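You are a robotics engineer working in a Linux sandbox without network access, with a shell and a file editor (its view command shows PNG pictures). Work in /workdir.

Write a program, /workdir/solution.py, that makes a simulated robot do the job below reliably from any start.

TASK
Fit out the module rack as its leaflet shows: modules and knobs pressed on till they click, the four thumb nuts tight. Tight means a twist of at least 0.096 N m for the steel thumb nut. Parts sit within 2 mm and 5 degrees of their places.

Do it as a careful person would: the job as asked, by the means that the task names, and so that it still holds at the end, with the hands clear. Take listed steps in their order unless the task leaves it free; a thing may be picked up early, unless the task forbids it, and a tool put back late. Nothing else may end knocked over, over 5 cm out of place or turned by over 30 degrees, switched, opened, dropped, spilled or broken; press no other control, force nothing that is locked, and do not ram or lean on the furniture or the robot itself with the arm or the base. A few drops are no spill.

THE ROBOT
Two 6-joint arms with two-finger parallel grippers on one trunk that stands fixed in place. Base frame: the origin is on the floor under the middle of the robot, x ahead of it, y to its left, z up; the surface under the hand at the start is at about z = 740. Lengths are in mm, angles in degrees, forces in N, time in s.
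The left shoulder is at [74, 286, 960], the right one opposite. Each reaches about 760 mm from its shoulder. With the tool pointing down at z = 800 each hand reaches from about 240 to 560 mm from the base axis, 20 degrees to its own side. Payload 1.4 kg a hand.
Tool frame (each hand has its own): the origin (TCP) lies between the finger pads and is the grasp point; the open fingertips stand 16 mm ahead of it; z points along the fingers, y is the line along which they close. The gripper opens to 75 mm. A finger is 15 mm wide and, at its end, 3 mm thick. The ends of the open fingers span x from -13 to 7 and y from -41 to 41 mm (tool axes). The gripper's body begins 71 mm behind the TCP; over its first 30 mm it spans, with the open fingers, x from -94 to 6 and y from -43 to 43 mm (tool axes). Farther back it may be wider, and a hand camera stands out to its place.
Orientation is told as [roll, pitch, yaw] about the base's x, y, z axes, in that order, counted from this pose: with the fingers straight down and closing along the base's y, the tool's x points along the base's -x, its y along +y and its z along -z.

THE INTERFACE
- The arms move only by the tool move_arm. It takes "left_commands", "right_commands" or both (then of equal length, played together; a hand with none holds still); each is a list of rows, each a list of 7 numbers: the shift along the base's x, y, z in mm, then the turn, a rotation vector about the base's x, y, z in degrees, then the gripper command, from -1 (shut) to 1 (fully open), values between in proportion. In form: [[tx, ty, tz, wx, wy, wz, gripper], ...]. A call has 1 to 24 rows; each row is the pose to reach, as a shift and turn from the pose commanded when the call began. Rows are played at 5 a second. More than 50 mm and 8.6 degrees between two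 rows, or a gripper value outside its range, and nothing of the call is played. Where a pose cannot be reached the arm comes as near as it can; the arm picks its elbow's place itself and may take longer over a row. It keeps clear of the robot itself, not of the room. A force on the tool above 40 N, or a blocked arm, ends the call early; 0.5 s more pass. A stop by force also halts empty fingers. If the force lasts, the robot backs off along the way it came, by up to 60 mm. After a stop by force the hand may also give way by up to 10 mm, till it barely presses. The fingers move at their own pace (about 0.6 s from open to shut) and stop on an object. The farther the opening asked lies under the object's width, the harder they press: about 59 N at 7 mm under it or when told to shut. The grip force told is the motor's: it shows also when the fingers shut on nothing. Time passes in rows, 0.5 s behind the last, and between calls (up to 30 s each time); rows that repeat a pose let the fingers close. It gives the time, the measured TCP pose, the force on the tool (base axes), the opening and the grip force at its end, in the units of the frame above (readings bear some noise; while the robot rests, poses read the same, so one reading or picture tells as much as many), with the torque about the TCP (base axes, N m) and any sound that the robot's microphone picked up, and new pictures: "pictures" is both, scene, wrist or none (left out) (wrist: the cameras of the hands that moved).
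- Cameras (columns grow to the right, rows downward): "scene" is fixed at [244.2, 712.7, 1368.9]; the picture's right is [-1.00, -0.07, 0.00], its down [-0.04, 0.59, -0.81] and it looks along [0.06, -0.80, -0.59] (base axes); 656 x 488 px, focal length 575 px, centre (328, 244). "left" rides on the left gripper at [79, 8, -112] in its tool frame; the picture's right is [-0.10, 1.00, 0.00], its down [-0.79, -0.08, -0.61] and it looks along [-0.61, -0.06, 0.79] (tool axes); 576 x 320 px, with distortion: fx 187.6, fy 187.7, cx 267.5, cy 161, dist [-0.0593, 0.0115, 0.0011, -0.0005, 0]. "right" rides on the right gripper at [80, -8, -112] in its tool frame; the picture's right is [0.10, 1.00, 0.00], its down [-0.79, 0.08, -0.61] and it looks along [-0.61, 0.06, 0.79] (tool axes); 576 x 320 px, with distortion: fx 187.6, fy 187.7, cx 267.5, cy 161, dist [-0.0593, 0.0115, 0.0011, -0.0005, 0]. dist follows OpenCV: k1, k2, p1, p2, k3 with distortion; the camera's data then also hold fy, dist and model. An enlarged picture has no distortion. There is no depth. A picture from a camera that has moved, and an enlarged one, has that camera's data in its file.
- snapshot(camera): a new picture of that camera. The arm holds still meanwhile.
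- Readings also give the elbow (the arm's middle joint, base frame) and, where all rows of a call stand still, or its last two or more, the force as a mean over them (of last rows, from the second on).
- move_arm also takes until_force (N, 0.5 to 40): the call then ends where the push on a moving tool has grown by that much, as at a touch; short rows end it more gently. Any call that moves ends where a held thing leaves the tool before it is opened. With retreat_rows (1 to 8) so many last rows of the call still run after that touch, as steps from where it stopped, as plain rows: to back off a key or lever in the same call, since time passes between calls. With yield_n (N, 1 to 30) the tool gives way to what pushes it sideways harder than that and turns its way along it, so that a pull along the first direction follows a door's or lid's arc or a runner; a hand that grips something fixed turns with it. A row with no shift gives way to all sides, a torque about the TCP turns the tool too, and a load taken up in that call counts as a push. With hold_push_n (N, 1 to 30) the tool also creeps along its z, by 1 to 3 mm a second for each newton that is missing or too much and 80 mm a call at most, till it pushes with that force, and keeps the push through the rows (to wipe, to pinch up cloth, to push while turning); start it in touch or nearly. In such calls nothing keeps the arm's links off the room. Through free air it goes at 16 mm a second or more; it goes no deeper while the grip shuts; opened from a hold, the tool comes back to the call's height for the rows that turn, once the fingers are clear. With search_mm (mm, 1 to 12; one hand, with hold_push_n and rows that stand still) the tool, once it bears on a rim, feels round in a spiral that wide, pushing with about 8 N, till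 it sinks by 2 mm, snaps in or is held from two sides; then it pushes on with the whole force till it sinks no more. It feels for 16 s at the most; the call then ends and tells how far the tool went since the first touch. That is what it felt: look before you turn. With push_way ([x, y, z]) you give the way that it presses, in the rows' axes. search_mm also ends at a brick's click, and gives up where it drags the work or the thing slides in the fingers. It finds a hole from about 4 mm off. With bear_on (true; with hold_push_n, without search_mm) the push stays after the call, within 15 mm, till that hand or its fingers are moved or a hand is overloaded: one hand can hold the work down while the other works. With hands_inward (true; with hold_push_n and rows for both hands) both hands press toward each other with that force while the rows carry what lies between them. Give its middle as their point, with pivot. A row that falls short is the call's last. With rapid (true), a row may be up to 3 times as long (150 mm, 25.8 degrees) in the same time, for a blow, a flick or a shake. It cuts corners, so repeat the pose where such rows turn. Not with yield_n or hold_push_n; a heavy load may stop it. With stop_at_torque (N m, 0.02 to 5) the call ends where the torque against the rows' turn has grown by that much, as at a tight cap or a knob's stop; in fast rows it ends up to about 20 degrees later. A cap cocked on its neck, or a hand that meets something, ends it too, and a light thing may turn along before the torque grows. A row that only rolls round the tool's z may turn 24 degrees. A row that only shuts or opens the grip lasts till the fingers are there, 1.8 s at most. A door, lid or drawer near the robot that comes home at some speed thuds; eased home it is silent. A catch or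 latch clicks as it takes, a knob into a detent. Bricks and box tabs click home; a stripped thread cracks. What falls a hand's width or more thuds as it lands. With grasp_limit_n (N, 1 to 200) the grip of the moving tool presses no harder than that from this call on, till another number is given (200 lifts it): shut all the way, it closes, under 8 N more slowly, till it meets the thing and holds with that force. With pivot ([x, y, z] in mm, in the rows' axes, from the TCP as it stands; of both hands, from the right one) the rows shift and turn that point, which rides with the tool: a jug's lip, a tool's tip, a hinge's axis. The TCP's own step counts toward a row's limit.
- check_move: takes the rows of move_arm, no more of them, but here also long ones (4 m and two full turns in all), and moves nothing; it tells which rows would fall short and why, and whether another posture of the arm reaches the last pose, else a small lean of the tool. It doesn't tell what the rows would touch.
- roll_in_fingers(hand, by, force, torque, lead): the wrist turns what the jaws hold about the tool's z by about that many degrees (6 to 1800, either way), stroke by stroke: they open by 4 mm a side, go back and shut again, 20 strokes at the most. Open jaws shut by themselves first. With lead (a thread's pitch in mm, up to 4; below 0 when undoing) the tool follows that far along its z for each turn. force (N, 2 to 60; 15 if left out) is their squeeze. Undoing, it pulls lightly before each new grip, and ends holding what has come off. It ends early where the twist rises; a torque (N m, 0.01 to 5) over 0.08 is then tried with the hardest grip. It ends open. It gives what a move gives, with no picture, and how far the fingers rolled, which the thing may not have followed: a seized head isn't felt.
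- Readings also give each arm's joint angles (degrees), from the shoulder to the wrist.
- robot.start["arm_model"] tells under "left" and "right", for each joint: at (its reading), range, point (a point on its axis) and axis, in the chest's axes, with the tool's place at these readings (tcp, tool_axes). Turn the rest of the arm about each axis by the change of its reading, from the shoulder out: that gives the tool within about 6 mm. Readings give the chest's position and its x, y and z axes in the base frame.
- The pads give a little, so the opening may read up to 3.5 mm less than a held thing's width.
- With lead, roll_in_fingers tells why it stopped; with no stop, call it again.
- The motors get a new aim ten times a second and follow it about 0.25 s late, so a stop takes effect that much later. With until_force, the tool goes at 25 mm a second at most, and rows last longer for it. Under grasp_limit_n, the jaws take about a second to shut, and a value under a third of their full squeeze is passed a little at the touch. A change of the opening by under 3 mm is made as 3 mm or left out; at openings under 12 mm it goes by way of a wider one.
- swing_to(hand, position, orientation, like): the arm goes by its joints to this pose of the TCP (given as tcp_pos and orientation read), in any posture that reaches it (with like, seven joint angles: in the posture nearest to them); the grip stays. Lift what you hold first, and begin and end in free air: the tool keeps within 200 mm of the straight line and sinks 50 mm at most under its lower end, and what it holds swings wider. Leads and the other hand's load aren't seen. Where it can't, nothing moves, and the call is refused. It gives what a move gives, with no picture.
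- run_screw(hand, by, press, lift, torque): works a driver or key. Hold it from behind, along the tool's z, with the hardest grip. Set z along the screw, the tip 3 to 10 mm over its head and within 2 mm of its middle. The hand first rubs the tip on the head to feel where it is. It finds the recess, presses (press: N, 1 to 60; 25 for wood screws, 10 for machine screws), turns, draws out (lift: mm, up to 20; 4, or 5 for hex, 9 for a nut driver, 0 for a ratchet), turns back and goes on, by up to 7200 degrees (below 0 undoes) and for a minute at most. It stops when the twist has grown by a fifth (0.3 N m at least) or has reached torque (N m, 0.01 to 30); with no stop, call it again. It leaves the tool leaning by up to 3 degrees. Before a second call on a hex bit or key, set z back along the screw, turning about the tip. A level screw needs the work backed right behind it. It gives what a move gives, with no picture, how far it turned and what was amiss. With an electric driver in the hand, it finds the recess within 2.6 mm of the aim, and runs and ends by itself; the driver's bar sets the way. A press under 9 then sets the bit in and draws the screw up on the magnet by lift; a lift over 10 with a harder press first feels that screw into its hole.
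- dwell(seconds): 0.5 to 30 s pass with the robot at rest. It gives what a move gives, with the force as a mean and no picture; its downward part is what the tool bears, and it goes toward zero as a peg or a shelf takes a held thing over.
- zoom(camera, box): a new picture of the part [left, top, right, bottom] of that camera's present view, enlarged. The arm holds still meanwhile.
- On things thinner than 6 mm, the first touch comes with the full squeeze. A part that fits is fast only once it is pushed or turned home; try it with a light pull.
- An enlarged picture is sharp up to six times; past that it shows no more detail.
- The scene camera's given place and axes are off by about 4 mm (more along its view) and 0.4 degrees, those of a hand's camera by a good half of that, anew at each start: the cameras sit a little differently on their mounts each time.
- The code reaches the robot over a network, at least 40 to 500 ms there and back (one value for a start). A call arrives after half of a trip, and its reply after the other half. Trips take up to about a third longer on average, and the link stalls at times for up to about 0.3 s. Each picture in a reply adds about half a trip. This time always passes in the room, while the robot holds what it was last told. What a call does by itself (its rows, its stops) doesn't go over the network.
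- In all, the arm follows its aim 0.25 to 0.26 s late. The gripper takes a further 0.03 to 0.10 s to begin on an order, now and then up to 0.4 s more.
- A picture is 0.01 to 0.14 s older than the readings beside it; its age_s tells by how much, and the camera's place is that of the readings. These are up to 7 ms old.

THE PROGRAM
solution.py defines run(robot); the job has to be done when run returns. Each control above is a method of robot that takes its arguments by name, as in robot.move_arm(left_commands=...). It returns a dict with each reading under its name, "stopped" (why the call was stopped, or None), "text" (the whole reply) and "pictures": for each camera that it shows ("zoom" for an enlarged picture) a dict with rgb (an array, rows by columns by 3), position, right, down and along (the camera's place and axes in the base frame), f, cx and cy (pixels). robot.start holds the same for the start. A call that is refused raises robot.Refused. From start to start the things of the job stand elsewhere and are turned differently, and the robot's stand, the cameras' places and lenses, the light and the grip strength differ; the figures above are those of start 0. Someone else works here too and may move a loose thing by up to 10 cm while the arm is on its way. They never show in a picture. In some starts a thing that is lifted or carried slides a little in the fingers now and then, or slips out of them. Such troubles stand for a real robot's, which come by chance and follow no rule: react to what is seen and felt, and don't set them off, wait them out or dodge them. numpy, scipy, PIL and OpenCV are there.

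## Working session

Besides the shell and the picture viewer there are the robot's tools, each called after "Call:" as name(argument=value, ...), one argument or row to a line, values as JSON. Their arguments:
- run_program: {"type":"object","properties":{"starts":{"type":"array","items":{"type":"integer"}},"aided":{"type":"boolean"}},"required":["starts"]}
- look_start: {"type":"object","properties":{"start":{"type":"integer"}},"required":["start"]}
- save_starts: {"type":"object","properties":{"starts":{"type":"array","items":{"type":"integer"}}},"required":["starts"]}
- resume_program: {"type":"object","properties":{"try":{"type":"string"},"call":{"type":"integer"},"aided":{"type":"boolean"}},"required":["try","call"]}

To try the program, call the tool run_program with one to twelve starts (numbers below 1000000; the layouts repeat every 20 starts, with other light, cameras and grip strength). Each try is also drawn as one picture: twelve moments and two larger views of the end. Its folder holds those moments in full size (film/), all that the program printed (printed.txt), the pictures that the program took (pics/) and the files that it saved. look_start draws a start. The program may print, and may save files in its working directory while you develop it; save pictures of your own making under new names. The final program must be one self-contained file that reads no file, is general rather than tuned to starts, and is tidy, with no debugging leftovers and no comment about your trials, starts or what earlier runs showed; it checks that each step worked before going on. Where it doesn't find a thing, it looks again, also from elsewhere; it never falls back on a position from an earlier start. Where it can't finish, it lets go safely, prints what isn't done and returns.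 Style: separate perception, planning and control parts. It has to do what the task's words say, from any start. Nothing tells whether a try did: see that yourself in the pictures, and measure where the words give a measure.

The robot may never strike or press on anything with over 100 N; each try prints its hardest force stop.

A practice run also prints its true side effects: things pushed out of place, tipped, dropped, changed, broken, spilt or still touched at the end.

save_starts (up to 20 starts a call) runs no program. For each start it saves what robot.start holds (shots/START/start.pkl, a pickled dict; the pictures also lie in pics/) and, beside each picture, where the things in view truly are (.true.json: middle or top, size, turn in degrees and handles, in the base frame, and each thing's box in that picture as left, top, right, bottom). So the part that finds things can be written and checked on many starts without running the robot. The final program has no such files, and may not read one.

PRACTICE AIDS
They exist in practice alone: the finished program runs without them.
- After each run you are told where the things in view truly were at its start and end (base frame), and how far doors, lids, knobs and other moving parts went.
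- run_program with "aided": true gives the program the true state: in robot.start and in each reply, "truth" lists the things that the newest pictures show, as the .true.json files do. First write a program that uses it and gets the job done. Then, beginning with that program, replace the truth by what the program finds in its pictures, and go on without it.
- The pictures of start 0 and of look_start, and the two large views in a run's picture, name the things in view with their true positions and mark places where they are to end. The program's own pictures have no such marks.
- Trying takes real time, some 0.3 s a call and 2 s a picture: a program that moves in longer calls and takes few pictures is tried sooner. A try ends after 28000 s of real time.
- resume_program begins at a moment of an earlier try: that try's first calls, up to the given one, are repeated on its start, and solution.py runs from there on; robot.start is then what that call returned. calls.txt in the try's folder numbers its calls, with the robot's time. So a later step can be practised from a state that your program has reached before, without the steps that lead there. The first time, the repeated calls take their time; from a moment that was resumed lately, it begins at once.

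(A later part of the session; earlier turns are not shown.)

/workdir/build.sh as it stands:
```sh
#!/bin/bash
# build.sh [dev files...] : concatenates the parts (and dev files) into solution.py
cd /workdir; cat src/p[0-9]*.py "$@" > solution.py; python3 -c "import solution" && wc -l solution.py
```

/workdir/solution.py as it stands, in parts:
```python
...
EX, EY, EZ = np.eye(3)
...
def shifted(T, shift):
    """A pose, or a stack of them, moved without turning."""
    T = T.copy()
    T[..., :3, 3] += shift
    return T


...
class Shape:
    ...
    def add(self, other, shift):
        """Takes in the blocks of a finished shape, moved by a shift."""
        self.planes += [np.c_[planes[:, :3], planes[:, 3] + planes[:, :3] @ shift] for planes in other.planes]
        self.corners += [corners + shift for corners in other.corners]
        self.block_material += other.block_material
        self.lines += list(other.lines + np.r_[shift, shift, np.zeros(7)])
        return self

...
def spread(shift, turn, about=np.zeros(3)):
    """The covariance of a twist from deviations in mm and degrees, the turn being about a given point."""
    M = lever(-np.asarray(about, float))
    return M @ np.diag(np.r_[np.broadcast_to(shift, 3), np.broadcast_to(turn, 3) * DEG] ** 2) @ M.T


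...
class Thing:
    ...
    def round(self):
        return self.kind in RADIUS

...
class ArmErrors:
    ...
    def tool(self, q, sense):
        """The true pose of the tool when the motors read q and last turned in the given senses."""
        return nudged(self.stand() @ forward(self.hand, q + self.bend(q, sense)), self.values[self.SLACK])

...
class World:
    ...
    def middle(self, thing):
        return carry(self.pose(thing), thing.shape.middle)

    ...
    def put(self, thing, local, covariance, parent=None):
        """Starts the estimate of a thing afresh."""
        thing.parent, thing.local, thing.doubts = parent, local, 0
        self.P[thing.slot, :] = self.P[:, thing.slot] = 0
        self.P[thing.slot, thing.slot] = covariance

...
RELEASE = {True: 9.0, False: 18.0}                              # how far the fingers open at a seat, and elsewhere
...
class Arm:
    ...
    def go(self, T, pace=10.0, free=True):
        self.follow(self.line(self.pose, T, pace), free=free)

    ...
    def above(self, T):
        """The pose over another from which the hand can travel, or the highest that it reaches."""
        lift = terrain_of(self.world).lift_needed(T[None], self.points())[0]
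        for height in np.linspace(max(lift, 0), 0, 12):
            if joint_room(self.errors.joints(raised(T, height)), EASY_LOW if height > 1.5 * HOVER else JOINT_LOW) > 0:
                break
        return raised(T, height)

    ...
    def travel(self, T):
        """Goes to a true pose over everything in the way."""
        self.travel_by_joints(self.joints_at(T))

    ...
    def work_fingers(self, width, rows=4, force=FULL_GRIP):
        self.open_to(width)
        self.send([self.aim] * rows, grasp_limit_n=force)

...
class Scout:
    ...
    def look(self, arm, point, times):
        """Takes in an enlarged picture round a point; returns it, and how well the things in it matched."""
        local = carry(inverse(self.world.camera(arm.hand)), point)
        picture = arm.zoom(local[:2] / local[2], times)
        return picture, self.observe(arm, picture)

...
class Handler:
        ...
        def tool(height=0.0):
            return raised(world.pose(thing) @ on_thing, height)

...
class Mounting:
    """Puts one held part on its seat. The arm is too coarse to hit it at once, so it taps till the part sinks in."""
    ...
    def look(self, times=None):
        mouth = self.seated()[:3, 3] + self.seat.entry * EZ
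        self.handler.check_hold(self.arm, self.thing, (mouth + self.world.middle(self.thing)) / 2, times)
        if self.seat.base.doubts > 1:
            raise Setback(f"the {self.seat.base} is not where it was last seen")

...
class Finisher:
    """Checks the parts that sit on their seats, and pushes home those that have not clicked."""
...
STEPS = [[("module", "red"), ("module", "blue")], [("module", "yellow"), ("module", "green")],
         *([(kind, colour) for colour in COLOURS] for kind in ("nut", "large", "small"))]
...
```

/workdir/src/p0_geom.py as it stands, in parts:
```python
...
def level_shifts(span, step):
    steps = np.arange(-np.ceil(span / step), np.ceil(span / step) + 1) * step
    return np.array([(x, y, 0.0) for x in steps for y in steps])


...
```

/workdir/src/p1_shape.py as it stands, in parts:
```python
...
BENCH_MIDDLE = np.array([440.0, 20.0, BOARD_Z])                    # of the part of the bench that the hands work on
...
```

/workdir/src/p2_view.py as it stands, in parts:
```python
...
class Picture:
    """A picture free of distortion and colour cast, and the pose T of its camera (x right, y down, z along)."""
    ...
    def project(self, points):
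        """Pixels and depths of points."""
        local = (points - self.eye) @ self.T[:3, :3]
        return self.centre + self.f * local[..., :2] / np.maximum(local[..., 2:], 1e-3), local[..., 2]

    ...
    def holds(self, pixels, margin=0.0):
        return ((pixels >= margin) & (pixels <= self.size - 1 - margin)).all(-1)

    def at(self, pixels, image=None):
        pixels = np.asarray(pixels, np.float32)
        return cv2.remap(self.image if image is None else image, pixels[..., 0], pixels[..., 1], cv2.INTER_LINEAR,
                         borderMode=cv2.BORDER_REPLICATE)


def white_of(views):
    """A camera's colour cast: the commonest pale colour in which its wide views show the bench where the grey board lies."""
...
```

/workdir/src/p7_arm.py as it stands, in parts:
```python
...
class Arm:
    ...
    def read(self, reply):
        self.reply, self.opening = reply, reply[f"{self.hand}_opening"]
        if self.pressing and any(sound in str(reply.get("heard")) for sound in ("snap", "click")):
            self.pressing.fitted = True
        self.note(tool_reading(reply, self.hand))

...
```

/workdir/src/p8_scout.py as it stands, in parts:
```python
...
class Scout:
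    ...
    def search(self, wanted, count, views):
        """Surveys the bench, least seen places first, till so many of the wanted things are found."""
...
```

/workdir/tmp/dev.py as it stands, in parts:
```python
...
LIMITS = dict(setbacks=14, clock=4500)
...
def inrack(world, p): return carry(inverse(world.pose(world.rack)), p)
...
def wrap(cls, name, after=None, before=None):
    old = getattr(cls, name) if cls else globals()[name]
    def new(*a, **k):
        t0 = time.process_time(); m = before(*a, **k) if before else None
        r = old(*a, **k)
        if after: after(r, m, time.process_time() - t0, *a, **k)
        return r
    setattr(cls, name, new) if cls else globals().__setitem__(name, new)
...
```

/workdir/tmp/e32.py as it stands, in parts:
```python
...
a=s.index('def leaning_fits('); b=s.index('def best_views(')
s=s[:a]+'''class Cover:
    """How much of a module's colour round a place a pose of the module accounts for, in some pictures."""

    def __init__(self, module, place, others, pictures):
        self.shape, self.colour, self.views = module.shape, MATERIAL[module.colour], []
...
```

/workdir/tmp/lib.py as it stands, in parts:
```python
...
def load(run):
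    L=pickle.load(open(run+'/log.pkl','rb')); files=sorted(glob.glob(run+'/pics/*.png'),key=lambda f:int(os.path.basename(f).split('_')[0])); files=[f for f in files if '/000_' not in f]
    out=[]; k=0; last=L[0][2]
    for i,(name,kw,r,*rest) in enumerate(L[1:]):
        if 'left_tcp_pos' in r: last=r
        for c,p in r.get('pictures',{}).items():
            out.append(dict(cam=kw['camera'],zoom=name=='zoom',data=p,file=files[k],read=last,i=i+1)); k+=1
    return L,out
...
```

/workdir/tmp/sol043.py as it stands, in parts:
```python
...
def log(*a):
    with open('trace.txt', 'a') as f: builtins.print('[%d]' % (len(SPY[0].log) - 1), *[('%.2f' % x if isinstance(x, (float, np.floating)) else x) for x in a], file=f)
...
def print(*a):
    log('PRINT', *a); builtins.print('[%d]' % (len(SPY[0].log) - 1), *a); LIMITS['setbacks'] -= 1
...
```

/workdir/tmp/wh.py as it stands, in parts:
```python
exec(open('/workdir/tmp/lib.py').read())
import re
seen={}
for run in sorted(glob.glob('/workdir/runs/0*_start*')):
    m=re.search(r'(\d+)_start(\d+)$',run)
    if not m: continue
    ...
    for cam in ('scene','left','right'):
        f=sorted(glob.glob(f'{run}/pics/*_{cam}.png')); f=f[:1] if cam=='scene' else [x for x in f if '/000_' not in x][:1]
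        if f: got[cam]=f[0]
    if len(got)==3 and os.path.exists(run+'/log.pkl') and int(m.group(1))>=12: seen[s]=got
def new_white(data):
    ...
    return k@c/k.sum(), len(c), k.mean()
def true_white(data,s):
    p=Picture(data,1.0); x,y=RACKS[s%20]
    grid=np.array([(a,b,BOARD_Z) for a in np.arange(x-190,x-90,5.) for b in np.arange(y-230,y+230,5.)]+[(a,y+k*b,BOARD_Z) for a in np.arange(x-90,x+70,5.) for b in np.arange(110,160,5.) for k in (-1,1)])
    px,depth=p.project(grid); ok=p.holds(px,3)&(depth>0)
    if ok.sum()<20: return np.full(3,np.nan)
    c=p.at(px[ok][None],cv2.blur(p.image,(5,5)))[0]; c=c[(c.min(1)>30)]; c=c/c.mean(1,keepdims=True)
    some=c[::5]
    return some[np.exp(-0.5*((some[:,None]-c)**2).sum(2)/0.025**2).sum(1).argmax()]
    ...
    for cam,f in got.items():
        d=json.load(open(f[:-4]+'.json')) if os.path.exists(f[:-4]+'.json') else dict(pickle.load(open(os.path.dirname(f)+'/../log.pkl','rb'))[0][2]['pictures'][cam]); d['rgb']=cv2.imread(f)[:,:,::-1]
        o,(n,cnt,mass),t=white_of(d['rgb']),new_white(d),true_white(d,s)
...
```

```bash
cd /workdir; export OPENBLAS_NUM_THREADS=1; cat > tmp/wh2.py <<'E'
exec(open('/workdir/tmp/lib.py').read())
import re
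src=open('/workdir/tmp/wh.py').read()
exec(src[src.index('def true_white'):src.index('R=[]')])
seen={}
for run in sorted(glob.glob('/workdir/runs/0*_start*')):
    m=re.search(r'(\d+)_start(\d+)$',run)
    if not m: continue
    s=int(m.group(2)); got={}
    for cam in ('scene','left','right'):
        f=sorted(glob.glob(f'{run}/pics/*_{cam}.png'),key=lambda f:int(os.path.basename(f).split('_')[0])); f=f[:1] if cam=='scene' else [x for x in f if '/000_' not in x][:4]
        if f: got[cam]=f
    if len(got)==3 and os.path.exists(run+'/log.pkl') and int(m.group(1))>=20: seen[s]=got
E=[]
for s,got in sorted(seen.items()):
    for cam,fs in got.items():
        D=[]
        for f in fs:
            d=json.load(open(f[:-4]+'.json')) if os.path.exists(f[:-4]+'.json') else dict(pickle.load(open(os.path.dirname(f)+'/../log.pkl','rb'))[0][2]['pictures'][cam]); d['rgb']=cv2.imread(f)[:,:,::-1]; D.append(d)
        t=np.nanmedian([true_white(d,s) for d in D],axis=0); w=[white_of(D[:k+1]) for k in range(len(D))]
        e=[np.abs(x-t).max() for x in w]; E.append((e[0],e[-1]))
        if max(e)>0.05 or s==364: print(s,cam,'true',t,'first',w[0],'last',w[-1],np.array(e))
print(len(E),np.nanpercentile(E,[50,90,99,100],axis=0))
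E
python3 tmp/wh2.py
```

```text
1 left true [1.04 1.   0.96] first [1.08 1.01 0.91] last [1.03 1.   0.97] [0.05 0.01 0.   0.  ]
40 left true [1.05 1.01 0.94] first [1.1  1.01 0.89] last [1.05 1.01 0.94] [0.05 0.   0.   0.  ]
44 right true [1.29 1.01 0.69] first [1.08 1.   0.92] last [1.13 1.01 0.86] [0.23 0.22 0.22 0.17]
45 left true [1.19 1.   0.81] first [0.8  1.2  0.99] last [1.19 1.   0.81] [0.39 0.   0.01 0.  ]
364 scene true [1.1  1.02 0.88] first [1.1  1.02 0.88] last [1.1  1.02 0.88] [0.]
364 left true [1.08 1.01 0.91] first [1.07 1.01 0.91] last [1.08 1.01 0.91] [0. 0. 0. 0.]
364 right true [1.31 0.95 0.73] first [1.3  0.96 0.74] last [1.31 0.96 0.74] [0.01 0.01 0.   0.  ]
330 [[0.   0.  ]
 [0.01 0.  ]
 [0.05 0.03]
 [0.39 0.17]]
```

```bash
cd /workdir; export OPENBLAS_NUM_THREADS=1; ls -d runs/*_start44 runs/*_start45; python3 - <<'E'
import glob,os,cv2,numpy as np
ims=[]
for s,cam in ((44,'right'),(45,'left')):
    run=sorted(glob.glob(f'/workdir/runs/0*_start{s}'))[-1]
    f=sorted(glob.glob(f'{run}/pics/*_{cam}.png'),key=lambda f:int(os.path.basename(f).split('_')[0])); f=[x for x in f if '/000_' not in x][:2]
    print(f); ims.append(np.hstack([cv2.imread(x) for x in f]))
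cv2.imwrite('/workdir/tmp/a.png',np.vstack(ims))
E
```

```text
runs/021_start44
runs/021_start45
['/workdir/runs/021_start44/pics/022_right.png', '/workdir/runs/021_start44/pics/026_right.png']
['/workdir/runs/021_start45/pics/004_left.png', '/workdir/runs/021_start45/pics/008_left.png']
```

View /workdir/tmp/a.png

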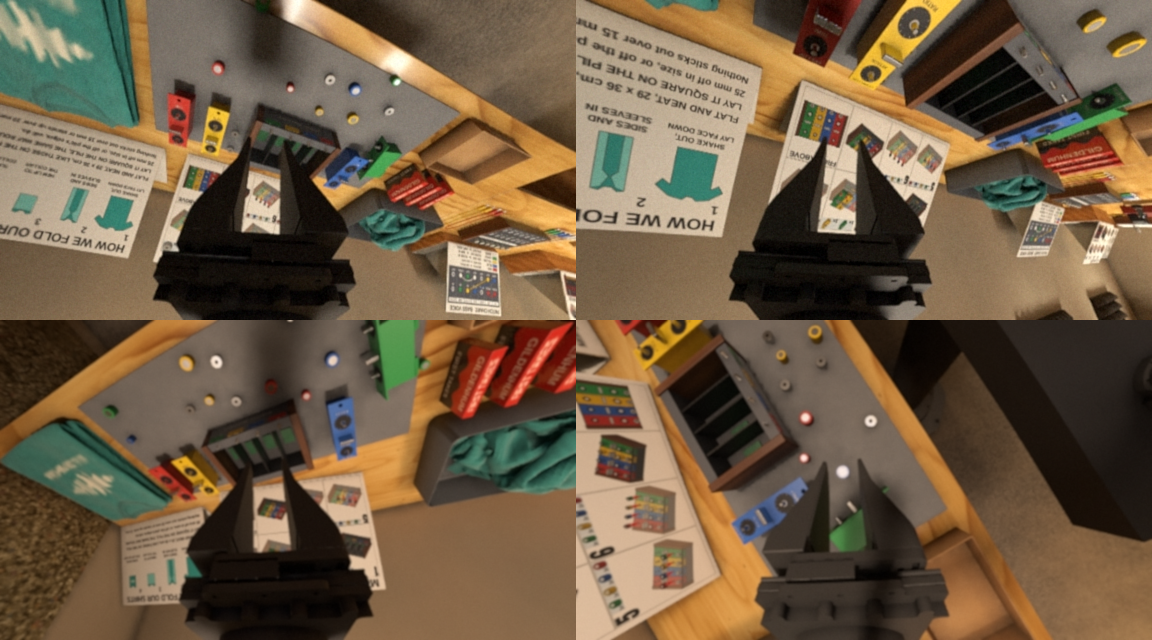

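```bash
cd /workdir; export OPENBLAS_NUM_THREADS=1; python3 - <<'E'
exec(open('/workdir/tmp/lib.py').read())
run='/workdir/runs/021_start45'
fs=sorted(glob.glob(f'{run}/pics/*_left.png'),key=lambda f:int(os.path.basename(f).split('_')[0])); print(fs[:4])
f=[x for x in fs if '/000_' not in x][0]
d=json.load(open(f[:-4]+'.json')); d['rgb']=cv2.imread(f)[:,:,::-1]
p=Picture(d,1.0); px,depth=p.project(BENCH_MIDDLE + level_shifts(190, 10) * [0.75, 1, 1])
ok=p.holds(px,3)&(depth>0); print(ok.sum(),len(ok),white_of([d]))
c=p.at(px[None],cv2.blur(p.image,(5,5)))[0][ok]; c=c[(c.min(1)>20)&(c.max(1)<245)]; print(len(c)); c/=c.mean(1,keepdims=True)
some=c[::1+len(c)//300]
lk=np.exp(-0.5*((some[:,None]-c)**2).sum(2)/0.025**2).sum(1); pr=np.exp(-0.5*((some-1)**2).sum(1)/0.3**2)
for i in np.argsort(-lk*pr)[[0,1,5,10,20,40]]: print(some[i],lk[i],pr[i])
im=np.ascontiguousarray(p.image[:,:,::-1].astype(np.uint8))
for q in px[ok]: cv2.circle(im,(int(q[0]),int(q[1])),0,(255,0,255))
cv2.imwrite('/workdir/tmp/a.png',cv2.resize(im,None,fx=1.6,fy=1.6))
E
```

```text
['/workdir/runs/021_start45/pics/000_left.png', '/workdir/runs/021_start45/pics/004_left.png', '/workdir/runs/021_start45/pics/008_left.png', '/workdir/runs/021_start45/pics/013_left.png']Traceback (most recent call last):
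  File "<stdin>", line 5, in <module>
FileNotFoundError: [Errno 2] No such file or directory: '/workdir/runs/021_start45/pics/004_left.json'
```

```bash
cd /workdir; cat > tmp/panel.py <<'E'

# ---- practice: parts that land on the panels ----
STEPS[2:] = [[("nut", "red")], [("large", "blue")], [("small", "yellow")], [("nut", "green")]]
_DONE = set(); _mount = Mounting.carry_out
def _spoilt(mo):
    arm, thing, entry = mo.arm, mo.thing, mo.seat.entry
    key = (thing.kind, round(mo.seat.local[1, 3]) if thing.kind == "nut" else 0)
    if thing.kind == "module" or key in _DONE: return _mount(mo)
    _DONE.add(key)
    if thing.kind == "nut" and key[1] > 0:
        _mount(mo); _FORCE.append(thing); return
    arm.travel(arm.above(mo.tool(entry))); mo.look(2)
    if thing.kind == "large":
        arm.go(mo.tool(entry + 3, (3, 17))); log('LET GO beside')
        mo.world.put(thing, shifted(mo.local, 2 * EZ), spread((0.3, 0.3, 1.5), 0.2), mo.seat.base)
        arm.work_fingers(arm.opening + RELEASE[True])
    else:
        arm.go(mo.tool(entry + 10, (20, 18))); log('DROP over rack'); w = arm.opening
        arm.work_fingers(w + 12); arm.go(mo.tool(entry + 40, (20, 18))); arm.work_fingers(0.0); mo.look()
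Mounting.carry_out = _spoilt
_FORCE = []; _height = Finisher.height
def _doubted(f, arm, thing, seat, times):
    h = _height(f, arm, thing, seat, times)
    if _FORCE: _FORCE.clear(); thing.doubts = 1
    return h
Finisher.height = _doubted
LIMITS['clock'] = 5000
E
cat >> tmp/dev.py <<'E'
wrap(Scout, 'recheck', lambda r, m, cpu, s, t, seat: log(' RECHECKED', t, *([t.local[2, 3] - seat.local[2, 3]] if t.found else ['LOST'])))
wrap(Scout, 'search_panels', lambda r, m, cpu, s, ts: log(' PANELS', ts[0], [inrack(s.world, s.world.middle(t)).round() for t in ts if t.loose], 'cpu', cpu))
E
./build.sh tmp/dev.py tmp/panel.py; python3 -c "import ast;ast.parse(open('/workdir/solution.py').read())"
```

```text
3141 solution.py
```

Call:
run_program(
  starts=[364,370,371],
)

```text
start 364: the program ran to its end; ended at 1355 s after 533 calls; force stops 5, the hardest at 54 N; side effects: none; picture: runs/044_start364/film.png
truly, at the start (base frame, mm): red module middle [571.0, -225.0, 786.0], turned -90.0 degrees; large red knob middle [445.0, -172.0, 758.0], turned 114.0 degrees; small red knob middle [430.0, -34.0, 758.0], turned 125.0 degrees; steel thumb nut middle [394.0, 180.0, 756.0], turned -87.0 degrees; blue module middle [571.0, 190.0, 786.0], turned -90.0 degrees; large blue knob middle [384.0, 82.0, 758.0], turned -121.0 degrees; small blue knob middle [320.0, -240.0, 748.0], turned 91.0 degrees; steel thumb nut middle [387.0, 27.0, 756.0], turned 92.0 degrees; yellow module middle [571.0, -150.0, 786.0], turned -90.0 degrees; large yellow knob middle [440.0, 122.0, 758.0], turned 11.0 degrees; small yellow knob middle [453.0, 45.0, 758.0], turned -110.0 degrees; steel thumb nut middle [647.0, -104.0, 756.0], turned -43.0 degrees; green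 module middle [518.0, 259.0, 770.0], turned 104.0 degrees; large green knob middle [326.0, -129.0, 753.0], turned 72.0 degrees; small green knob middle [339.0, 139.0, 758.0], turned 25.0 degrees; steel thumb nut middle [588.0, -105.0, 756.0], turned 31.0 degrees
truly, at the end (base frame, mm): red module middle [337.0, -117.0, 801.0], turned -14.0 degrees; large red knob middle [420.0, -222.0, 758.0], turned 100.0 degrees; small red knob middle [427.0, -44.0, 758.0], turned 168.0 degrees; steel thumb nut middle [395.0, 181.0, 756.0], turned -87.0 degrees; blue module middle [377.0, -128.0, 800.0], turned -15.0 degrees; large blue knob middle [385.0, 83.0, 758.0], turned -121.0 degrees; small blue knob middle [320.0, -240.0, 748.0], turned 91.0 degrees; steel thumb nut middle [388.0, 28.0, 756.0], turned 92.0 degrees; yellow module middle [418.0, -138.0, 800.0], turned -15.0 degrees; large yellow knob middle [440.0, 123.0, 758.0], turned 11.0 degrees; small yellow knob middle [453.0, 46.0, 758.0], turned -108.0 degrees; steel thumb nut middle [648.0, -103.0, 756.0], turned -43.0 degrees; green module middle [459.0, -149.0, 799.0], turned -15.0 degrees; small green knob middle [319.0, 140.0, 748.0], turned 90.0 degrees; steel thumb nut middle [322.0, -175.0, 828.0], turned -72.0 degrees; grey project board middle [501.0, 21.0, 745.0], turned -90.0 degrees
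[169] Setback: the left arm stopped: stopped in row 7 (left hand): the held thing left the tool; the commanded pose is now the measured one.
[380] Setback: the thumb nut does not find its seat.
[388] Setback: the right arm stopped: stopped in row 6 (right hand): the force on the tool passed its limit at 45 N (the readings are from after the stop); the commanded pose is now the measured one.
[393] Setback: the right arm stopped: stopped in row 7 (right hand): the force on the tool passed its limit at 45 N (the readings are from after the stop); the commanded pose is now the measured one.
[400] Setback: the right arm stopped: stopped in row 5 (right hand): the force on the tool passed its limit at 54 N (the readings are from after the stop); the commanded pose is now the measured one.
[405] Setback: the right arm stopped: stopped in row 8 (right hand): the force on the tool passed its limit at 49 N (the readings are from after the stop); the commanded pose is now the measured one.
[412] Setback: the right arm stopped: stopped in row 8 (right hand): the force on the tool passed its limit at 45 N (the readings are from after the stop); the commanded pose is now the measured one.
[417] Setback: the right arm stopped: stopped in row 4 (right hand): the held thing left the tool; the commanded pose is now the measured one.
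[436] Setback: the left hand does not see the rack.
[452] Setback: the left hand does not see the rack.
[468] Setback: the left hand does not see the rack.
[484] Setback: the left hand does not see the rack.
[500] Setback: the left hand does not see the rack.
[516] Setback: the left hand does not see the rack.
[532] Setback: the left hand does not see the rack.
ABORT

start 370: the program ran to its end; ended at 1474 s after 636 calls; force stops 0; side effects: none; picture: runs/044_start370/film.png
truly, at the start (base frame, mm): red module middle [571.0, -275.0, 786.0], turned -90.0 degrees; large red knob middle [375.0, 129.0, 758.0], turned -85.0 degrees; small red knob middle [454.0, 151.0, 758.0], turned 30.0 degrees; steel thumb nut middle [389.0, 81.0, 756.0], turned -147.0 degrees; blue module middle [571.0, 140.0, 786.0], turned -90.0 degrees; large blue knob middle [461.0, 106.0, 758.0], turned -139.0 degrees; small blue knob middle [310.0, -63.0, 748.0], turned 90.0 degrees; steel thumb nut middle [427.0, -29.0, 756.0], turned -102.0 degrees; yellow module middle [571.0, -200.0, 786.0], turned -90.0 degrees; large yellow knob middle [427.0, 18.0, 758.0], turned 66.0 degrees; small yellow knob middle [437.0, -74.0, 758.0], turned -120.0 degrees; steel thumb nut middle [520.0, 94.0, 756.0], turned -164.0 degrees; green module middle [502.0, 236.0, 770.0], turned 92.0 degrees; large green knob middle [311.0, -279.0, 751.0], turned -85.0 degrees; small green knob middle [356.0, 286.0, 758.0], turned -115.0 degrees; steel thumb nut middle [448.0, -188.0, 756.0], turned 78.0 degrees
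truly, at the end (base frame, mm): red module middle [561.0, 33.0, 799.0], turned -90.0 degrees; large red knob middle [375.0, 129.0, 758.0], turned -85.0 degrees; small red knob middle [454.0, 151.0, 758.0], turned 30.0 degrees; steel thumb nut middle [522.0, -69.0, 822.0], turned -136.0 degrees; blue module middle [561.0, -9.0, 799.0], turned -90.0 degrees; large blue knob middle [535.0, -9.0, 826.0], turned -91.0 degrees; small blue knob middle [310.0, -63.0, 748.0], turned 90.0 degrees; steel thumb nut middle [501.0, -93.0, 822.0], turned -150.0 degrees; yellow module middle [561.0, -51.0, 799.0], turned -90.0 degrees; large yellow knob middle [427.0, 18.0, 758.0], turned 66.0 degrees; small yellow knob middle [607.0, -51.0, 826.0], turned 6.0 degrees; steel thumb nut middle [501.0, 33.0, 822.0], turned -82.0 degrees; green module middle [561.0, -93.0, 799.0], turned -90.0 degrees; large green knob middle [311.0, -279.0, 751.0], turned -85.0 degrees; steel thumb nut middle [448.0, -188.0, 756.0], turned 78.0 degrees
[480] Setback: the right arm does not reach that pose.
[532] Setback: the thumb nut has slipped out.
[636] The rack is fitted out.

start 371: the program ran to its end; ended at 1635 s after 662 calls; force stops 0; side effects: none; picture: runs/044_start371/film.png
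truly, at the start (base frame, mm): red module middle [521.0, -325.0, 786.0], turned -90.0 degrees; large red knob middle [318.0, -180.0, 758.0], turned -84.0 degrees; small red knob middle [613.0, -29.0, 758.0], turned -103.0 degrees; steel thumb nut middle [377.0, -144.0, 756.0], turned -105.0 degrees; blue module middle [521.0, 90.0, 786.0], turned -90.0 degrees; large blue knob middle [428.0, 113.0, 758.0], turned 80.0 degrees; small blue knob middle [298.0, -113.0, 758.0], turned -170.0 degrees; steel thumb nut middle [611.0, 26.0, 756.0], turned 170.0 degrees; yellow module middle [513.0, -223.0, 770.0], turned 85.0 degrees; large yellow knob middle [407.0, -208.0, 758.0], turned 28.0 degrees; small yellow knob middle [359.0, -248.0, 758.0], turned 147.0 degrees; steel thumb nut middle [361.0, 104.0, 756.0], turned -136.0 degrees; green module middle [568.0, 178.0, 770.0], turned 54.0 degrees; large green knob middle [366.0, -303.0, 758.0], turned 96.0 degrees; small green knob middle [271.0, 102.0, 748.0], turned 104.0 degrees; steel thumb nut middle [354.0, 0.0, 756.0], turned -54.0 degrees
truly, at the end (base frame, mm): red module middle [476.0, -20.0, 799.0], turned -91.0 degrees; large red knob middle [318.0, -180.0, 758.0], turned -84.0 degrees; small red knob middle [613.0, -29.0, 758.0], turned -103.0 degrees; steel thumb nut middle [377.0, -144.0, 756.0], turned -105.0 degrees; blue module middle [476.0, -62.0, 799.0], turned -90.0 degrees; large blue knob middle [441.0, -32.0, 826.0], turned 147.0 degrees; small blue knob middle [298.0, -113.0, 758.0], turned -170.0 degrees; steel thumb nut middle [437.0, -125.0, 822.0], turned -172.0 degrees; yellow module middle [475.0, -104.0, 799.0], turned -90.0 degrees; large yellow knob middle [407.0, -208.0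, 758.0], turned 28.0 degrees; small yellow knob middle [521.0, -105.0, 826.0], turned -110.0 degrees; steel thumb nut middle [416.0, -20.0, 822.0], turned -120.0 degrees; green module middle [475.0, -146.0, 799.0], turned -90.0 degrees; large green knob middle [366.0, -303.0, 758.0], turned 96.0 degrees; small green knob middle [271.0, 102.0, 748.0], turned 104.0 degrees; steel thumb nut middle [415.0, -146.0, 822.0], turned 167.0 degrees
[422] Setback: the right arm does not reach that pose.
[553] Setback: the thumb nut has slipped out.
[662] The rack is fitted out.
```

```bash
cd /workdir; awk -F'[][]' '$2>=150 && $2<=420' runs/044_start364/trace.txt | grep -v "verdict\|NOPLAN" | cut -c1-190 | awk -F'[][]' '($2<=180) || ($2>=275)' | head -190
```

```text
[150]    go [0.9 0.3 1.2 0.2 0.2 0.1]
[151]    press (4.0,) [-0.1 -0.6 -3.8 -0.1  0.5 -0.1] gap [-0.7 -0.7  0.2] F[3.8 3.3 3.1] Mz 0.0 op 25.5
[152]     ! {'heard': 'snap'}
[152]    press (21, 0.0) [ 0.6 -1.  -0.4 -0.   0.  -0.2] gap [ 0.5 -1.  -0.4] F[-4.7 -4.1 -2.7] Mz 0.01 op 25.5
[153]    fingers F[-3.2 -1.  -1.1] Mz -0.03 op 34.5 moved [1.1 0.7 0.5]
[153]  MOUNTED yellow module True 363.90
[154]    go [ 5.1  3.7  5.9  0.9 -1.3  0. ]
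[155]     see r f349 cam [ 0.1  0.4 -0.5 -0.   0.   0. ] R0.77 rm0.77 bm0.69 ym0.77
[155]    height 0.16
[155] FIT module yellow True 366.30 cpu 2.28
[159]     see l f352 cam [-0.2  0.4  0.5  0.   0.   0.1] R0.78 B0.86 tn0.84 tn0.83 blk0.84 ylk0.84 ysk0.85 gsk0.81
[161]     see l f349 cam [-0.7 -1.2  0.7 -0.   0.3 -0. ] R0.76 B0.83
[161]     leaning 0.70 [-43. 240.  20.] [-0. -1.  0.]
[161]  examined green module [-43.1 239.5  19.6] a88 0.85
[161]  PLAN green module via cost 23.8/2.4 left w8/21 yaw-77 tilt2 roll0 -> [-88. 242.  18.] a88 yaw-117 tilt2 roll-0 cpu 1
[163]     see l f351 cam [ 0.5  0.   0.1 -0.1  0.1 -0.1] B0.85 gm0.80 tn0.78 ylk0.86 gsk0.81
[164]    go [-1.2 -0.5 -0.3 -0.1 -0.1 -0.2]
[165]     see l f353 cam [-0.3 -0.1  0.3 -0.   0.1 -0. ] B0.86 gm0.80 tn0.83
[166]    dip [ 0.1 -1.2 -1.3 -0.1 -0.2 -0.1] F[ 0.2 -0.5  1.5] Mz -0.04 op 20.6
[167]    fingers F[-1.2  0.7  2.5] Mz -0.04 op 7.6 moved [-0.1  0.  -0.8]
[168]     see l f355 cam [-0.5  0.4 -0.4  0.   0.  -0.1] gm0.79 tn0.81 held [-0.3  0.4 -0.5  0.  -0.   0.4]
[169]     ! {'stopped': 'stopped in row 7 (left hand): the held thing left the tool; the commanded pose is now the measured one'}
[169] PRINT Setback: the left arm stopped: stopped in row 7 (left hand): the held thing left the tool; the commanded pose is now the measured one.
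[173]     see l f350 cam [ 0.8  0.5  0.2 -0.  -0.1  0.1] R0.57 B0.85 tn0.83
[173] SEARCHED 4 425.70 cpu 2.71
[175]     see l f351 cam [-0.1 -0.3  0.5 -0.1  0.1 -0. ] R0.79 B0.86 rm0.79 bm0.86 ylk0.74
[177]     see l f345 cam [-0.2 -0.3 -0.2 -0.1  0.1 -0.1] B0.86
[177]  examined green module [-45.4 231.5  19.5] a88 0.86
[177]  PLAN green module via cost 23.8/2.4 left w8/21 yaw-75 tilt2 roll0 -> [-72. 241.  18.] a88 yaw-118 tilt2 roll-0 cpu 1
[180]     see l f351 cam [ 0.7  1.   0.1 -0.1  0.1 -0.1] B0.85 gm0.77 tn0.78 ylk0.85 gsk0.86
[276]    press (1.0,) [ 0.4  0.7  0.7 -0.   0.   0. ] gap [ 0.2 -0.3  5.3] F[6.5 7.7 2.4] Mz 0.05 op 17.4
[278]    dip [ 0.9  0.6 -2.9 -0.2 -0.4 -0.2] gap [-0.3 -0.8  4.5] F[5.  4.2 3.3] Mz -0.13 op 17.3
[280]    press (1.0,) [ 0.2  0.3  0.5 -0.1  0.1 -0.1] gap [ 0.2 -0.7  4.9] F[4.3 5.8 2.1] Mz 0.01 op 17.3
[282]    dip [ 0.5  0.1 -2.9 -0.3 -0.3 -0.4] gap [-0.7 -0.8  4.5] F[3.9 1.4 3.4] Mz -0.12 op 17.3
[284]    press (1.0,) [ 0.3  0.4  0.6 -0.1  0.1 -0.1] gap [-0.1 -0.2  5.1] F[4.2 3.7 1.8] Mz 0.03 op 17.3
[286]    go [-0.5 -0.9 -7.9 -0.8 -0.  -0.2]
[287]     see r f739 cam [ 0.2 -0.2 -0.1 -0.1 -0.1  0. ] R0.61 B0.68 rm0.70 bm0.69 tn0.72 ylk0.86 held [ 0.1  0.   0.2 -0.1 -0.1  0.1]
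[288]    dip [ 0.8  0.  -3.7 -0.1  0.1  0.1] gap [-0.4 -0.5  3.6] F[5.8 3.8 3.7] Mz -0.1 op 17.3
[290]    press (1.0,) [ 0.3  0.4  0.6 -0.   0.   0. ] gap [-0.4  0.6  5.5] F[7.4 8.4 1.8] Mz -0.04 op 17.3
[292]    dip [ 0.4  0.2 -2.9 -0.1 -0.1  0. ] gap [-0.7 -0.1  4.5] F[4.7 3.3 2.9] Mz -0.11 op 17.3
[294]    press (1.0,) [ 0.2  0.2  1.  -0.   0.  -0. ] gap [-0.1  0.5  5.3] F[2.3 2.3 0.8] Mz 0.05 op 17.3
[296]    dip [-0.5 -0.  -2.8 -0.4 -0.2 -0.1] gap [-0.9 -0.3  4.6] F[0.5 0.1 1.3] Mz -0.14 op 17.3
[298]    press (1.0,) [ 0.2  0.3  0.6  0.  -0.   0. ] gap [-0.3  0.3  5.2] F[6.9 6.7 1.7] Mz -0.06 op 17.3
[300]    dip [-0.9  0.4 -2.7 -0.3 -0.  -0.1] gap [-1.1  0.3  4.6] F[4.7 3.1 3.6] Mz -0.07 op 17.3
[302]    press (1.0,) [ 0.2  0.2  0.3  0.  -0.   0. ] gap [-0.3  0.4  5.4] F[6.3 7.7 1.4] Mz 0.01 op 17.3
[304]    dip [-1.3  0.2 -2.9 -0.5 -0.1 -0.3] gap [-1.1  0.   4.4] F[3.9 1.9 2.7] Mz -0.1 op 17.3
[306]    press (1.0,) [ 0.2  0.6  0.7 -0.  -0.   0. ] gap [-0.3  0.5  5.5] F[6.6 7.9 1.1] Mz -0.03 op 17.3
[308]    dip [-1.8  0.4 -2.7 -0.3 -0.  -0.2] gap [-1.3  0.4  4.7] F[3.4 2.6 2.7] Mz -0.12 op 17.3
[310]    press (1.0,) [ 0.2  0.2  0.5 -0.   0.  -0. ] gap [-0.3  0.2  5.3] F[ 1.  -0.3 -1.9] Mz 0.07 op 17.3
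[312]    dip [-1.6 -0.1 -2.7 -0.2  0.   0.1] gap [-0.7 -0.   4.6] F[5.4 3.3 3.2] Mz -0.1 op 17.3
[314]    press (1.0,) [ 0.3  0.3  0.5 -0.   0.   0. ] gap [-0.2  0.3  5.7] F[6.1 7.1 2.3] Mz -0.02 op 17.3
[316]    go [-1.  -0.3 -7.5 -0.6 -0.  -0.4]
[317]     see r f739 cam [ 0.7 -0.5 -0.5 -0.1 -0.   0. ] R0.62 B0.72 rm0.70 bm0.67 tn0.70 ylk0.86 held [ 0.4  0.   0.4 -0.   0.2  0. ]
[318]    dip [ 2.4 -0.3 -4.8 -0.2  0.  -0.2] gap [-1.   0.6  3.5] F[8.3 5.  2.1] Mz -0.06 op 17.3
[319]    go [-1.  -0.8 -9.  -0.5  0.1  0.4]
[320]    dip [-6.4 -2.8 -3.7 -1.3  1.1  0.4] gap [-3.4 -4.2  4.4] F[3.8 2.4 1.1] Mz -0.06 op 17.3
[320]    felt -3.61
[321]    go [-3.9 -5.8 -5.1 -1.2  1.1  0.5]
[322]     see r f739 cam [-0.1 -0.2  0.1 -0.4  0.1 -0.1] R0.17 B0.60 rm0.21 bm0.26 tn0.68 ylk0.29 held [ 0.6 -0.1 -0.4  0.1  0.  -0.1]
[323]    dip [-5.9 -5.7 -1.1 -1.5  1.3  0. ] gap [-5.1 -6.   5.6] F[2.3 0.  3. ] Mz 0.01 op 17.4
[324]    dip [-7.1 -6.9 -0.7 -1.6  1.8 -0.3] gap [-5.  -5.6  5.4] F[7.2 2.1 4.8] Mz 0.0 op 17.4
[325]    dip [-8.4 -8.1 -0.  -1.9  2.3 -0.3] gap [-5.2 -5.5  5.4] F[5.7 2.  4.8] Mz -0.06 op 17.4
[326]    dip [-8.7 -9.1  0.2 -2.1  2.6 -0.3] gap [-5.1 -5.4  5.4] F[ 2.3 -0.3  4. ] Mz -0.04 op 17.5
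[327]    dip [-8.7 -9.3 -0.3 -2.1  2.5 -0.3] gap [-5.1 -5.5  5. ] F[ 1.  -0.9  3.5] Mz 0.01 op 17.4
[328]    dip [-8.7 -9.2 -0.1 -2.1  2.5 -0.4] gap [-5.1 -5.5  5.1] F[ 3.1 -0.4  4.2] Mz -0.06 op 17.4
[329]    dip [-8.6 -9.1  0.4 -2.1  2.5 -0.3] gap [-5.  -5.4  5.3] F[ 0.7 -0.6  2.8] Mz -0.03 op 17.5
[330]    go [-4.6 -4.9 -4.4 -1.4  1.6 -0.3]
[331]     see r f739 cam [-0.1 -1.7 -0.4 -0.1 -0.1  0.1] R0.29 B0.76 rm0.27 bm0.41 tn0.63 ylk0.85 held [ 0.1 -0.   0.1  0.2 -0.1 -0.2]
[332]    dip [ -8.  -10.5  -0.2  -2.2   2.1  -0.6] gap [-4.3 -6.9  5. ] F[6.4 1.1 5.6] Mz -0.02 op 17.5
[333]    dip [ -8.4 -10.3  -0.5  -2.2   2.3  -0.5] gap [-4.7 -6.6  4.5] F[-3.1 -4.8  4.1] Mz -0.01 op 17.5
[334]    dip [-8.2 -9.8  0.1 -2.3  2.6 -0.5] gap [-4.6 -6.2  4.9] F[5.1 1.  5.7] Mz -0.05 op 17.5
[335]    dip [-8.5 -9.6 -0.3 -2.1  2.6 -0.4] gap [-4.9 -5.9  4.4] F[5.3 1.2 5. ] Mz -0.04 op 17.5
[336]    dip [-8.6 -9.5  0.  -2.   2.5 -0.4] gap [-5.  -5.8  4.4] F[ 3.2 -0.7  5. ] Mz -0.03 op 17.5
[337]    dip [-8.6 -9.6  0.1 -2.   2.5 -0.4] gap [-5.  -5.8  4.3] F[ 0.  -3.1  4.3] Mz -0.07 op 17.5
[338]    dip [-8.6 -9.5  0.2 -2.   2.5 -0.4] gap [-5.  -5.8  4.4] F[ 0.5 -2.5  4.1] Mz -0.03 op 17.5
[339]    go [-4.4 -5.1 -3.8 -1.2  1.4 -0.4]
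[340]     see r f739 cam [ 0.1 -1.1 -0.1 -0.1  0.1 -0. ] R0.27 B0.77 rm0.26 bm0.38 tn0.66 ylk0.87 held [ 0.   0.   0.1  0.2 -0.  -0.2]
[341]    dip [-1.1 -7.2 -3.6 -1.2  1.2 -1. ] gap [-4.7 -6.6  4.6] F[ 2.9 -2.1  2.1] Mz 0.02 op 17.4
[342]    go [ 0.7 -0.9 -7.9 -0.7  0.4 -0.8]
[343]    dip [-6.5 -5.7 -2.6 -1.2  1.3  0.2] gap [-3.5 -7.   5.6] F[5.3 1.5 1.9] Mz -0.07 op 17.4
[344]    go [ 0.  -0.3 -7.1 -0.3  0.3  0. ]
[345]    dip [ 1.2 -8.2 -2.1 -0.5  0.4 -0.7] gap [-3.9 -6.8  6.1] F[-0.2 -3.2 -0.3] Mz 0.08 op 17.4
[346]    go [-0.2  0.1 -6.8 -0.5  0.2 -0.3]
[347]    dip [ -7.4 -10.2  -1.7  -1.6   1.8  -0.3] gap [-3.6 -6.3  6.5] F[ 2.8 -0.8  0.6] Mz -0.01 op 17.5
[348]    press (3.0,) [-3.7 -6.   1.  -1.2  1.2 -0.3] gap [-4.  -6.4  5.7] F[6.9 2.5 0.9] Mz -0.02 op 17.4
[350]    press (1.0,) [-0.6  0.8  0.5  0.2  0.3  0.2] gap [-6.4 -0.1  7.9] F[ 4.6  4.6 -3.6] Mz -0.09 op 17.4
[352]    dip [-9.2 -8.3 -1.1 -2.3  1.1  0.1] gap [-5.2 -4.7  7. ] F[ 2.6  0.4 -0.6] Mz -0.14 op 17.4
[353]    dip [-7.9 -8.9 -0.5 -2.3  1.3 -0. ] gap [-3.9 -5.3  7. ] F[0.8 1.  1.1] Mz -0.03 op 17.4
[354]    dip [-8.  -8.5  0.  -2.   1.5 -0. ] gap [-4.2 -4.8  6.9] F[4.5 2.6 2. ] Mz -0.02 op 17.4
[355]    dip [-8.4 -8.1 -0.3 -1.7  1.7 -0.1] gap [-4.5 -4.3  6.5] F[6.3 2.8 1.8] Mz -0.03 op 17.4
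[356]    dip [-8.7 -7.5 -0.4 -1.4  1.7 -0.1] gap [-4.9 -3.6  6.4] F[4.6 2.5 1.1] Mz -0.02 op 17.5
[357]    dip [-8.5 -7.3  0.4 -1.5  1.8 -0. ] gap [-4.7 -3.4  6.8] F[5.9 2.9 1.4] Mz -0.08 op 17.5
[358]    go [-4.6 -3.3 -4.2 -1.   1.1 -0. ]
[359]     see r f738 cam [-0.  -0.3 -0.4 -0.5  0.1 -0.1] R0.21 B0.63 rm0.20 bm0.18 tn0.68 ylk0.10 held [ 0.3  0.   0.4  0.1 -0.  -0.1]
[360]    dip [-8.8 -7.4 -0.1 -1.4  1.5 -0.2] gap [-4.9 -3.5  5. ] F[5.8 3.2 1.3] Mz -0.06 op 17.5
[361]    dip [-8.9 -7.4  0.  -1.6  1.7 -0.2] gap [-5.1 -3.6  4.9] F[-0.8 -1.7  0.2] Mz -0.07 op 17.5
[362]    dip [-8.7 -7.2  0.2 -1.5  1.8 -0. ] gap [-4.9 -3.4  5.1] F[6.1 2.5 2.5] Mz -0.07 op 17.5
[363]    dip [-8.5 -7.   0.2 -1.5  1.8 -0. ] gap [-4.7 -3.2  5.1] F[5.3 1.1 1.6] Mz -0.05 op 17.5
[364]    dip [-8.8 -7.  -0.6 -1.4  1.9 -0.3] gap [-5.  -3.1  4.4] F[7.6 3.2 1.9] Mz -0.02 op 17.5
[365]    dip [-9.2 -7.  -1.  -1.3  1.7 -0.1] gap [-5.3 -3.   3.9] F[-5.4 -5.6  1. ] Mz -0.02 op 17.5
[366]    dip [-8.8 -7.   0.7 -1.4  1.6  0.2] gap [-5.  -3.1  4.9] F[ 2.4 -0.4  0.3] Mz -0.07 op 17.5
[367]    go [-4.5 -3.2 -4.4 -0.6  0.8  0.1]
[368]     see r f738 cam [-0.4 -2.4 -0.8  0.1 -0.   0. ] R0.32 B0.72 rm0.25 bm0.37 tn0.67 ylk0.86 held [ 0.1 -0.   0.1  0.2  0.2 -0.2]
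[369]    dip [-1.1 -6.4 -3.1 -0.8  0.6 -0.2] gap [-4.6 -5.7  5.1] F[ 1.  -1.3 -1.6] Mz 0.02 op 17.4
[370]    go [ 0.2 -0.3 -8.  -0.5  0.2 -0.2]
[371]    dip [-5.8 -5.8 -1.6 -1.   0.9  0.3] gap [-2.8 -7.1  6.6] F[ 1.5  1.5 -4.9] Mz -0.18 op 17.4
[372]    dip [ 1.5 -7.4 -3.1 -0.7  0.4 -0.4] gap [-3.6 -6.2  5.2] F[ 2.4 -0.5 -2.9] Mz 0.04 op 17.4
[373]    go [-0.1  0.1 -7.1 -0.7  0.1 -0.1]
[374]    dip [-7.2 -9.5 -1.9 -1.6  1.6 -0.2] gap [-3.3 -5.7  6.2] F[ 4.5  0.3 -3.3] Mz -0.08 op 17.5
[375]    press (3.0,) [-3.8 -5.7  0.8 -1.3  1.1 -0.2] gap [-4.1 -6.1  5.5] F[ 8.1  4.2 -1.6] Mz -0.05 op 17.4
[377]    press (1.0,) [-0.8  1.8  0.7  0.3  0.5  0.4] gap [-7.1  1.   8.5] F[ 2.3  1.9 -6.5] Mz -0.1 op 17.4
[379]    dip [-9.3 -7.5 -0.8 -2.   1.1  0.1] gap [-5.3 -3.7  7.3] F[ 4.4  0.9 -1.3] Mz -0.09 op 17.4
[380]    dip [-8.  -8.3  0.5 -1.9  1.4 -0. ] gap [-4.  -4.6  8.2] F[-0.4 -0.3 -3.1] Mz -0.05 op 17.4
[380] PRINT Setback: the thumb nut does not find its seat.
[382]     see r f739 cam [-0.  0.  0. -0. -0. -0.] R0.28 B0.08 rm0.19 bm0.18 tn0.67 held [ 0.2 -0.1  0.4  0.  -0.6 -0.1]
[382]  PLAN thumb nut via cost 3.0/0.9 right w18/34 yaw67 tilt38 roll1 -> [-130. -116.   -0.] a0 yaw-16 tilt38 roll1 cpu 0
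[385]     see r f352 cam [-1.3 -0.3 -1.8  0.6 -0.  -0.4] R0.07 B0.63 rm0.05 bm0.07 ym0.07 gm0.07 tn0.51 tn0.55 tn0.60 rlk0.81 rsk0.06 ysk0.14 held [ 0.5  0.   0.7 -0.2  0.5  0.2]
[386]    go [-11.6   2.8  55.3  -1.9  -0.3   1.4]
[387]     see r f739 cam [ 0.2 -0.   0.  -0.2 -0.3  0.3] R0.07 B0.49 ym0.05 gm0.04 tn0.35 held [-0.3 -0.  -0.3  0.   0.3 -0. ]
[387]     find_held 0.64 [-6.3  1.9  6.   2.9  3.7 -0.1]
[387]     see r f739 cam [ 0.  0. -0. -0. -0.  0.] R0.09 B0.44 ym0.06 gm0.03 tn0.66 held [ 0.  -0.   0.  -0.1  0.2  0.1]
[388]     ! {'stopped': 'stopped in row 6 (right hand): the force on the tool passed its limit at 45 N (the readings are from after the stop); the commanded pose is now the measured one'}
[388] PRINT Setback: the right arm stopped: stopped in row 6 (right hand): the force on the tool passed its limit at 45 N (the readings are from after the stop); the commanded pose is now th
[390]     see r f740 cam [-0. -0. -0.  0.  0. -0.] R0.07 B0.43 ym0.11 gm0.08 tn0.24 tn0.66 held [-0.2 -0.  -0.3  0.1  0.4 -0.1]
[390]  PLAN thumb nut via cost 7.3/0.9 right w18/34 yaw67 tilt38 roll1 -> [-205.  -87.    4.] a1 yaw67 tilt43 roll-0 cpu 0
[392]     see r f353 cam [-0.7  1.1  1.1 -0.4 -0.1 -0.2] R0.14 B0.50 rm0.28 bm0.18 ym0.21 gm0.12 tn0.56 tn0.28 tn0.50 blk0.17 rsk0.31 ysk0.08 gsk0.09 held [ 0.3  0.1  0.4 -0.2 -0.4  0.2]
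[392]     find_held 0.53 [-0.3 -0.8  0.7  6.4 -1.9 -0.1]
[393]     ! {'stopped': 'stopped in row 7 (right hand): the force on the tool passed its limit at 45 N (the readings are from after the stop); the commanded pose is now the measured one'}
[393] PRINT Setback: the right arm stopped: stopped in row 7 (right hand): the force on the tool passed its limit at 45 N (the readings are from after the stop); the commanded pose is now th
[396]     see r f740 cam [ 0.  -0.  -0.   0.1 -0.   0. ] R0.08 B0.56 rm0.22 bm0.06 tn0.10 tn0.18 tn0.40 blk0.12 ylk0.04 ysk0.13 gsk0.12 held [-0.4  0.  -0.5 -0.1  0.7  0.1]
[396]     find_held 0.55 [ 0.8  1.9  0.5  4.4 -3.6 -0.2]
[396]     see r f740 cam [-0. -0. -0.  0. -0.  0.] R0.08 B0.57 rm0.22 bm0.08 tn0.09 tn0.17 tn0.59 blk0.12 ylk0.05 ysk0.13 gsk0.13 held [-0.1 -0.1 -0.   0.2 -0.5 -0.2]
[396]  PLAN thumb nut via cost 7.5/0.9 right w18/34 yaw67 tilt38 roll1 -> [-189. -182.    4.] a1 yaw5 tilt38 roll1 cpu 0
[399]     see r f354 cam [-2.  -0.5  0.8  0.2  0.4  0.2] R0.06 B0.43 ym0.23 gm0.13 tn0.25 tn0.48 tn0.62 rlk0.18 glk0.20 rsk0.10 ysk0.03 held [ 0.   0.2  0.3 -0.5 -1.3  0.4]
[400]     ! {'stopped': 'stopped in row 5 (right hand): the force on the tool passed its limit at 54 N (the readings are from after the stop); the commanded pose is now the measured one'}
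[400] PRINT Setback: the right arm stopped: stopped in row 5 (right hand): the force on the tool passed its limit at 54 N (the readings are from after the stop); the commanded pose is now th
[403]     see r f740 cam [-0.   0.1 -0.  -0.1 -0.1  0. ] R0.07 B0.47 tn0.29 tn0.58 rlk0.19 held [-0.4  0.  -0.4 -0.2 -1.4  0.1]
[403]  PLAN thumb nut via cost 4.9/0.9 right w18/34 yaw67 tilt38 roll1 -> [-162. -162.    2.] a20 yaw16 tilt56 roll-0 cpu 0
[405]     ! {'stopped': 'stopped in row 8 (right hand): the force on the tool passed its limit at 49 N (the readings are from after the stop); the commanded pose is now the measured one'}
[405] PRINT Setback: the right arm stopped: stopped in row 8 (right hand): the force on the tool passed its limit at 49 N (the readings are from after the stop); the commanded pose is now th
[408]     see r f740 cam [-0.   0.   0.1  0.  -0.   0. ] R0.18 B0.22 tn0.53 rlk0.15 rsk0.07 held [ 0.5  0.1  0.6 -0.1  0.4  0.1]
[408]     find_held 0.50 [-3.2 -0.9  0.9  0.7  2.6 -0.2]
[408]  PLAN thumb nut via cost 4.9/0.9 right w18/34 yaw67 tilt38 roll1 -> [-178. -131.    2.] a20 yaw-17 tilt56 roll-1 cpu 0
[411]     see r f349 cam [-0.4 -1.3  0.9 -0.3  0.7  0. ] R0.10 B0.51 gm0.15 tn0.38 tn0.53 rlk0.13 glk0.18 rsk0.06 ysk0.08 held [ 0.6  0.2  0.6 -0.1 -0.4  0.1]
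[411]     find_held 0.55 [-10.    2.7   2.9  -5.7  -5.    1.2]
[412]     ! {'stopped': 'stopped in row 8 (right hand): the force on the tool passed its limit at 45 N (the readings are from after the stop); the commanded pose is now the measured one'}
[412] PRINT Setback: the right arm stopped: stopped in row 8 (right hand): the force on the tool passed its limit at 45 N (the readings are from after the stop); the commanded pose is now th
[414]     see r f740 cam [-0.   0.2 -0.1 -0.1 -0.1 -0.2] B0.51 tn0.27 tn0.48 rlk0.14 held [ 0.7  0.3  0.6  0.1  0.1 -0.1]
[414]     find_held 0.48 [-6.9  1.   0.5  0.8  0.7 -0.2]
[414]  PLAN thumb nut via cost 4.9/0.9 right w18/34 yaw67 tilt38 roll1 -> [-149. -148.    2.] a20 yaw-31 tilt56 roll-1 cpu 0
[417]     ! {'stopped': 'stopped in row 4 (right hand): the held thing left the tool; the commanded pose is now the measured one'}
[417] PRINT Setback: the right arm stopped: stopped in row 4 (right hand): the held thing left the tool; the commanded pose is now the measured one.
```

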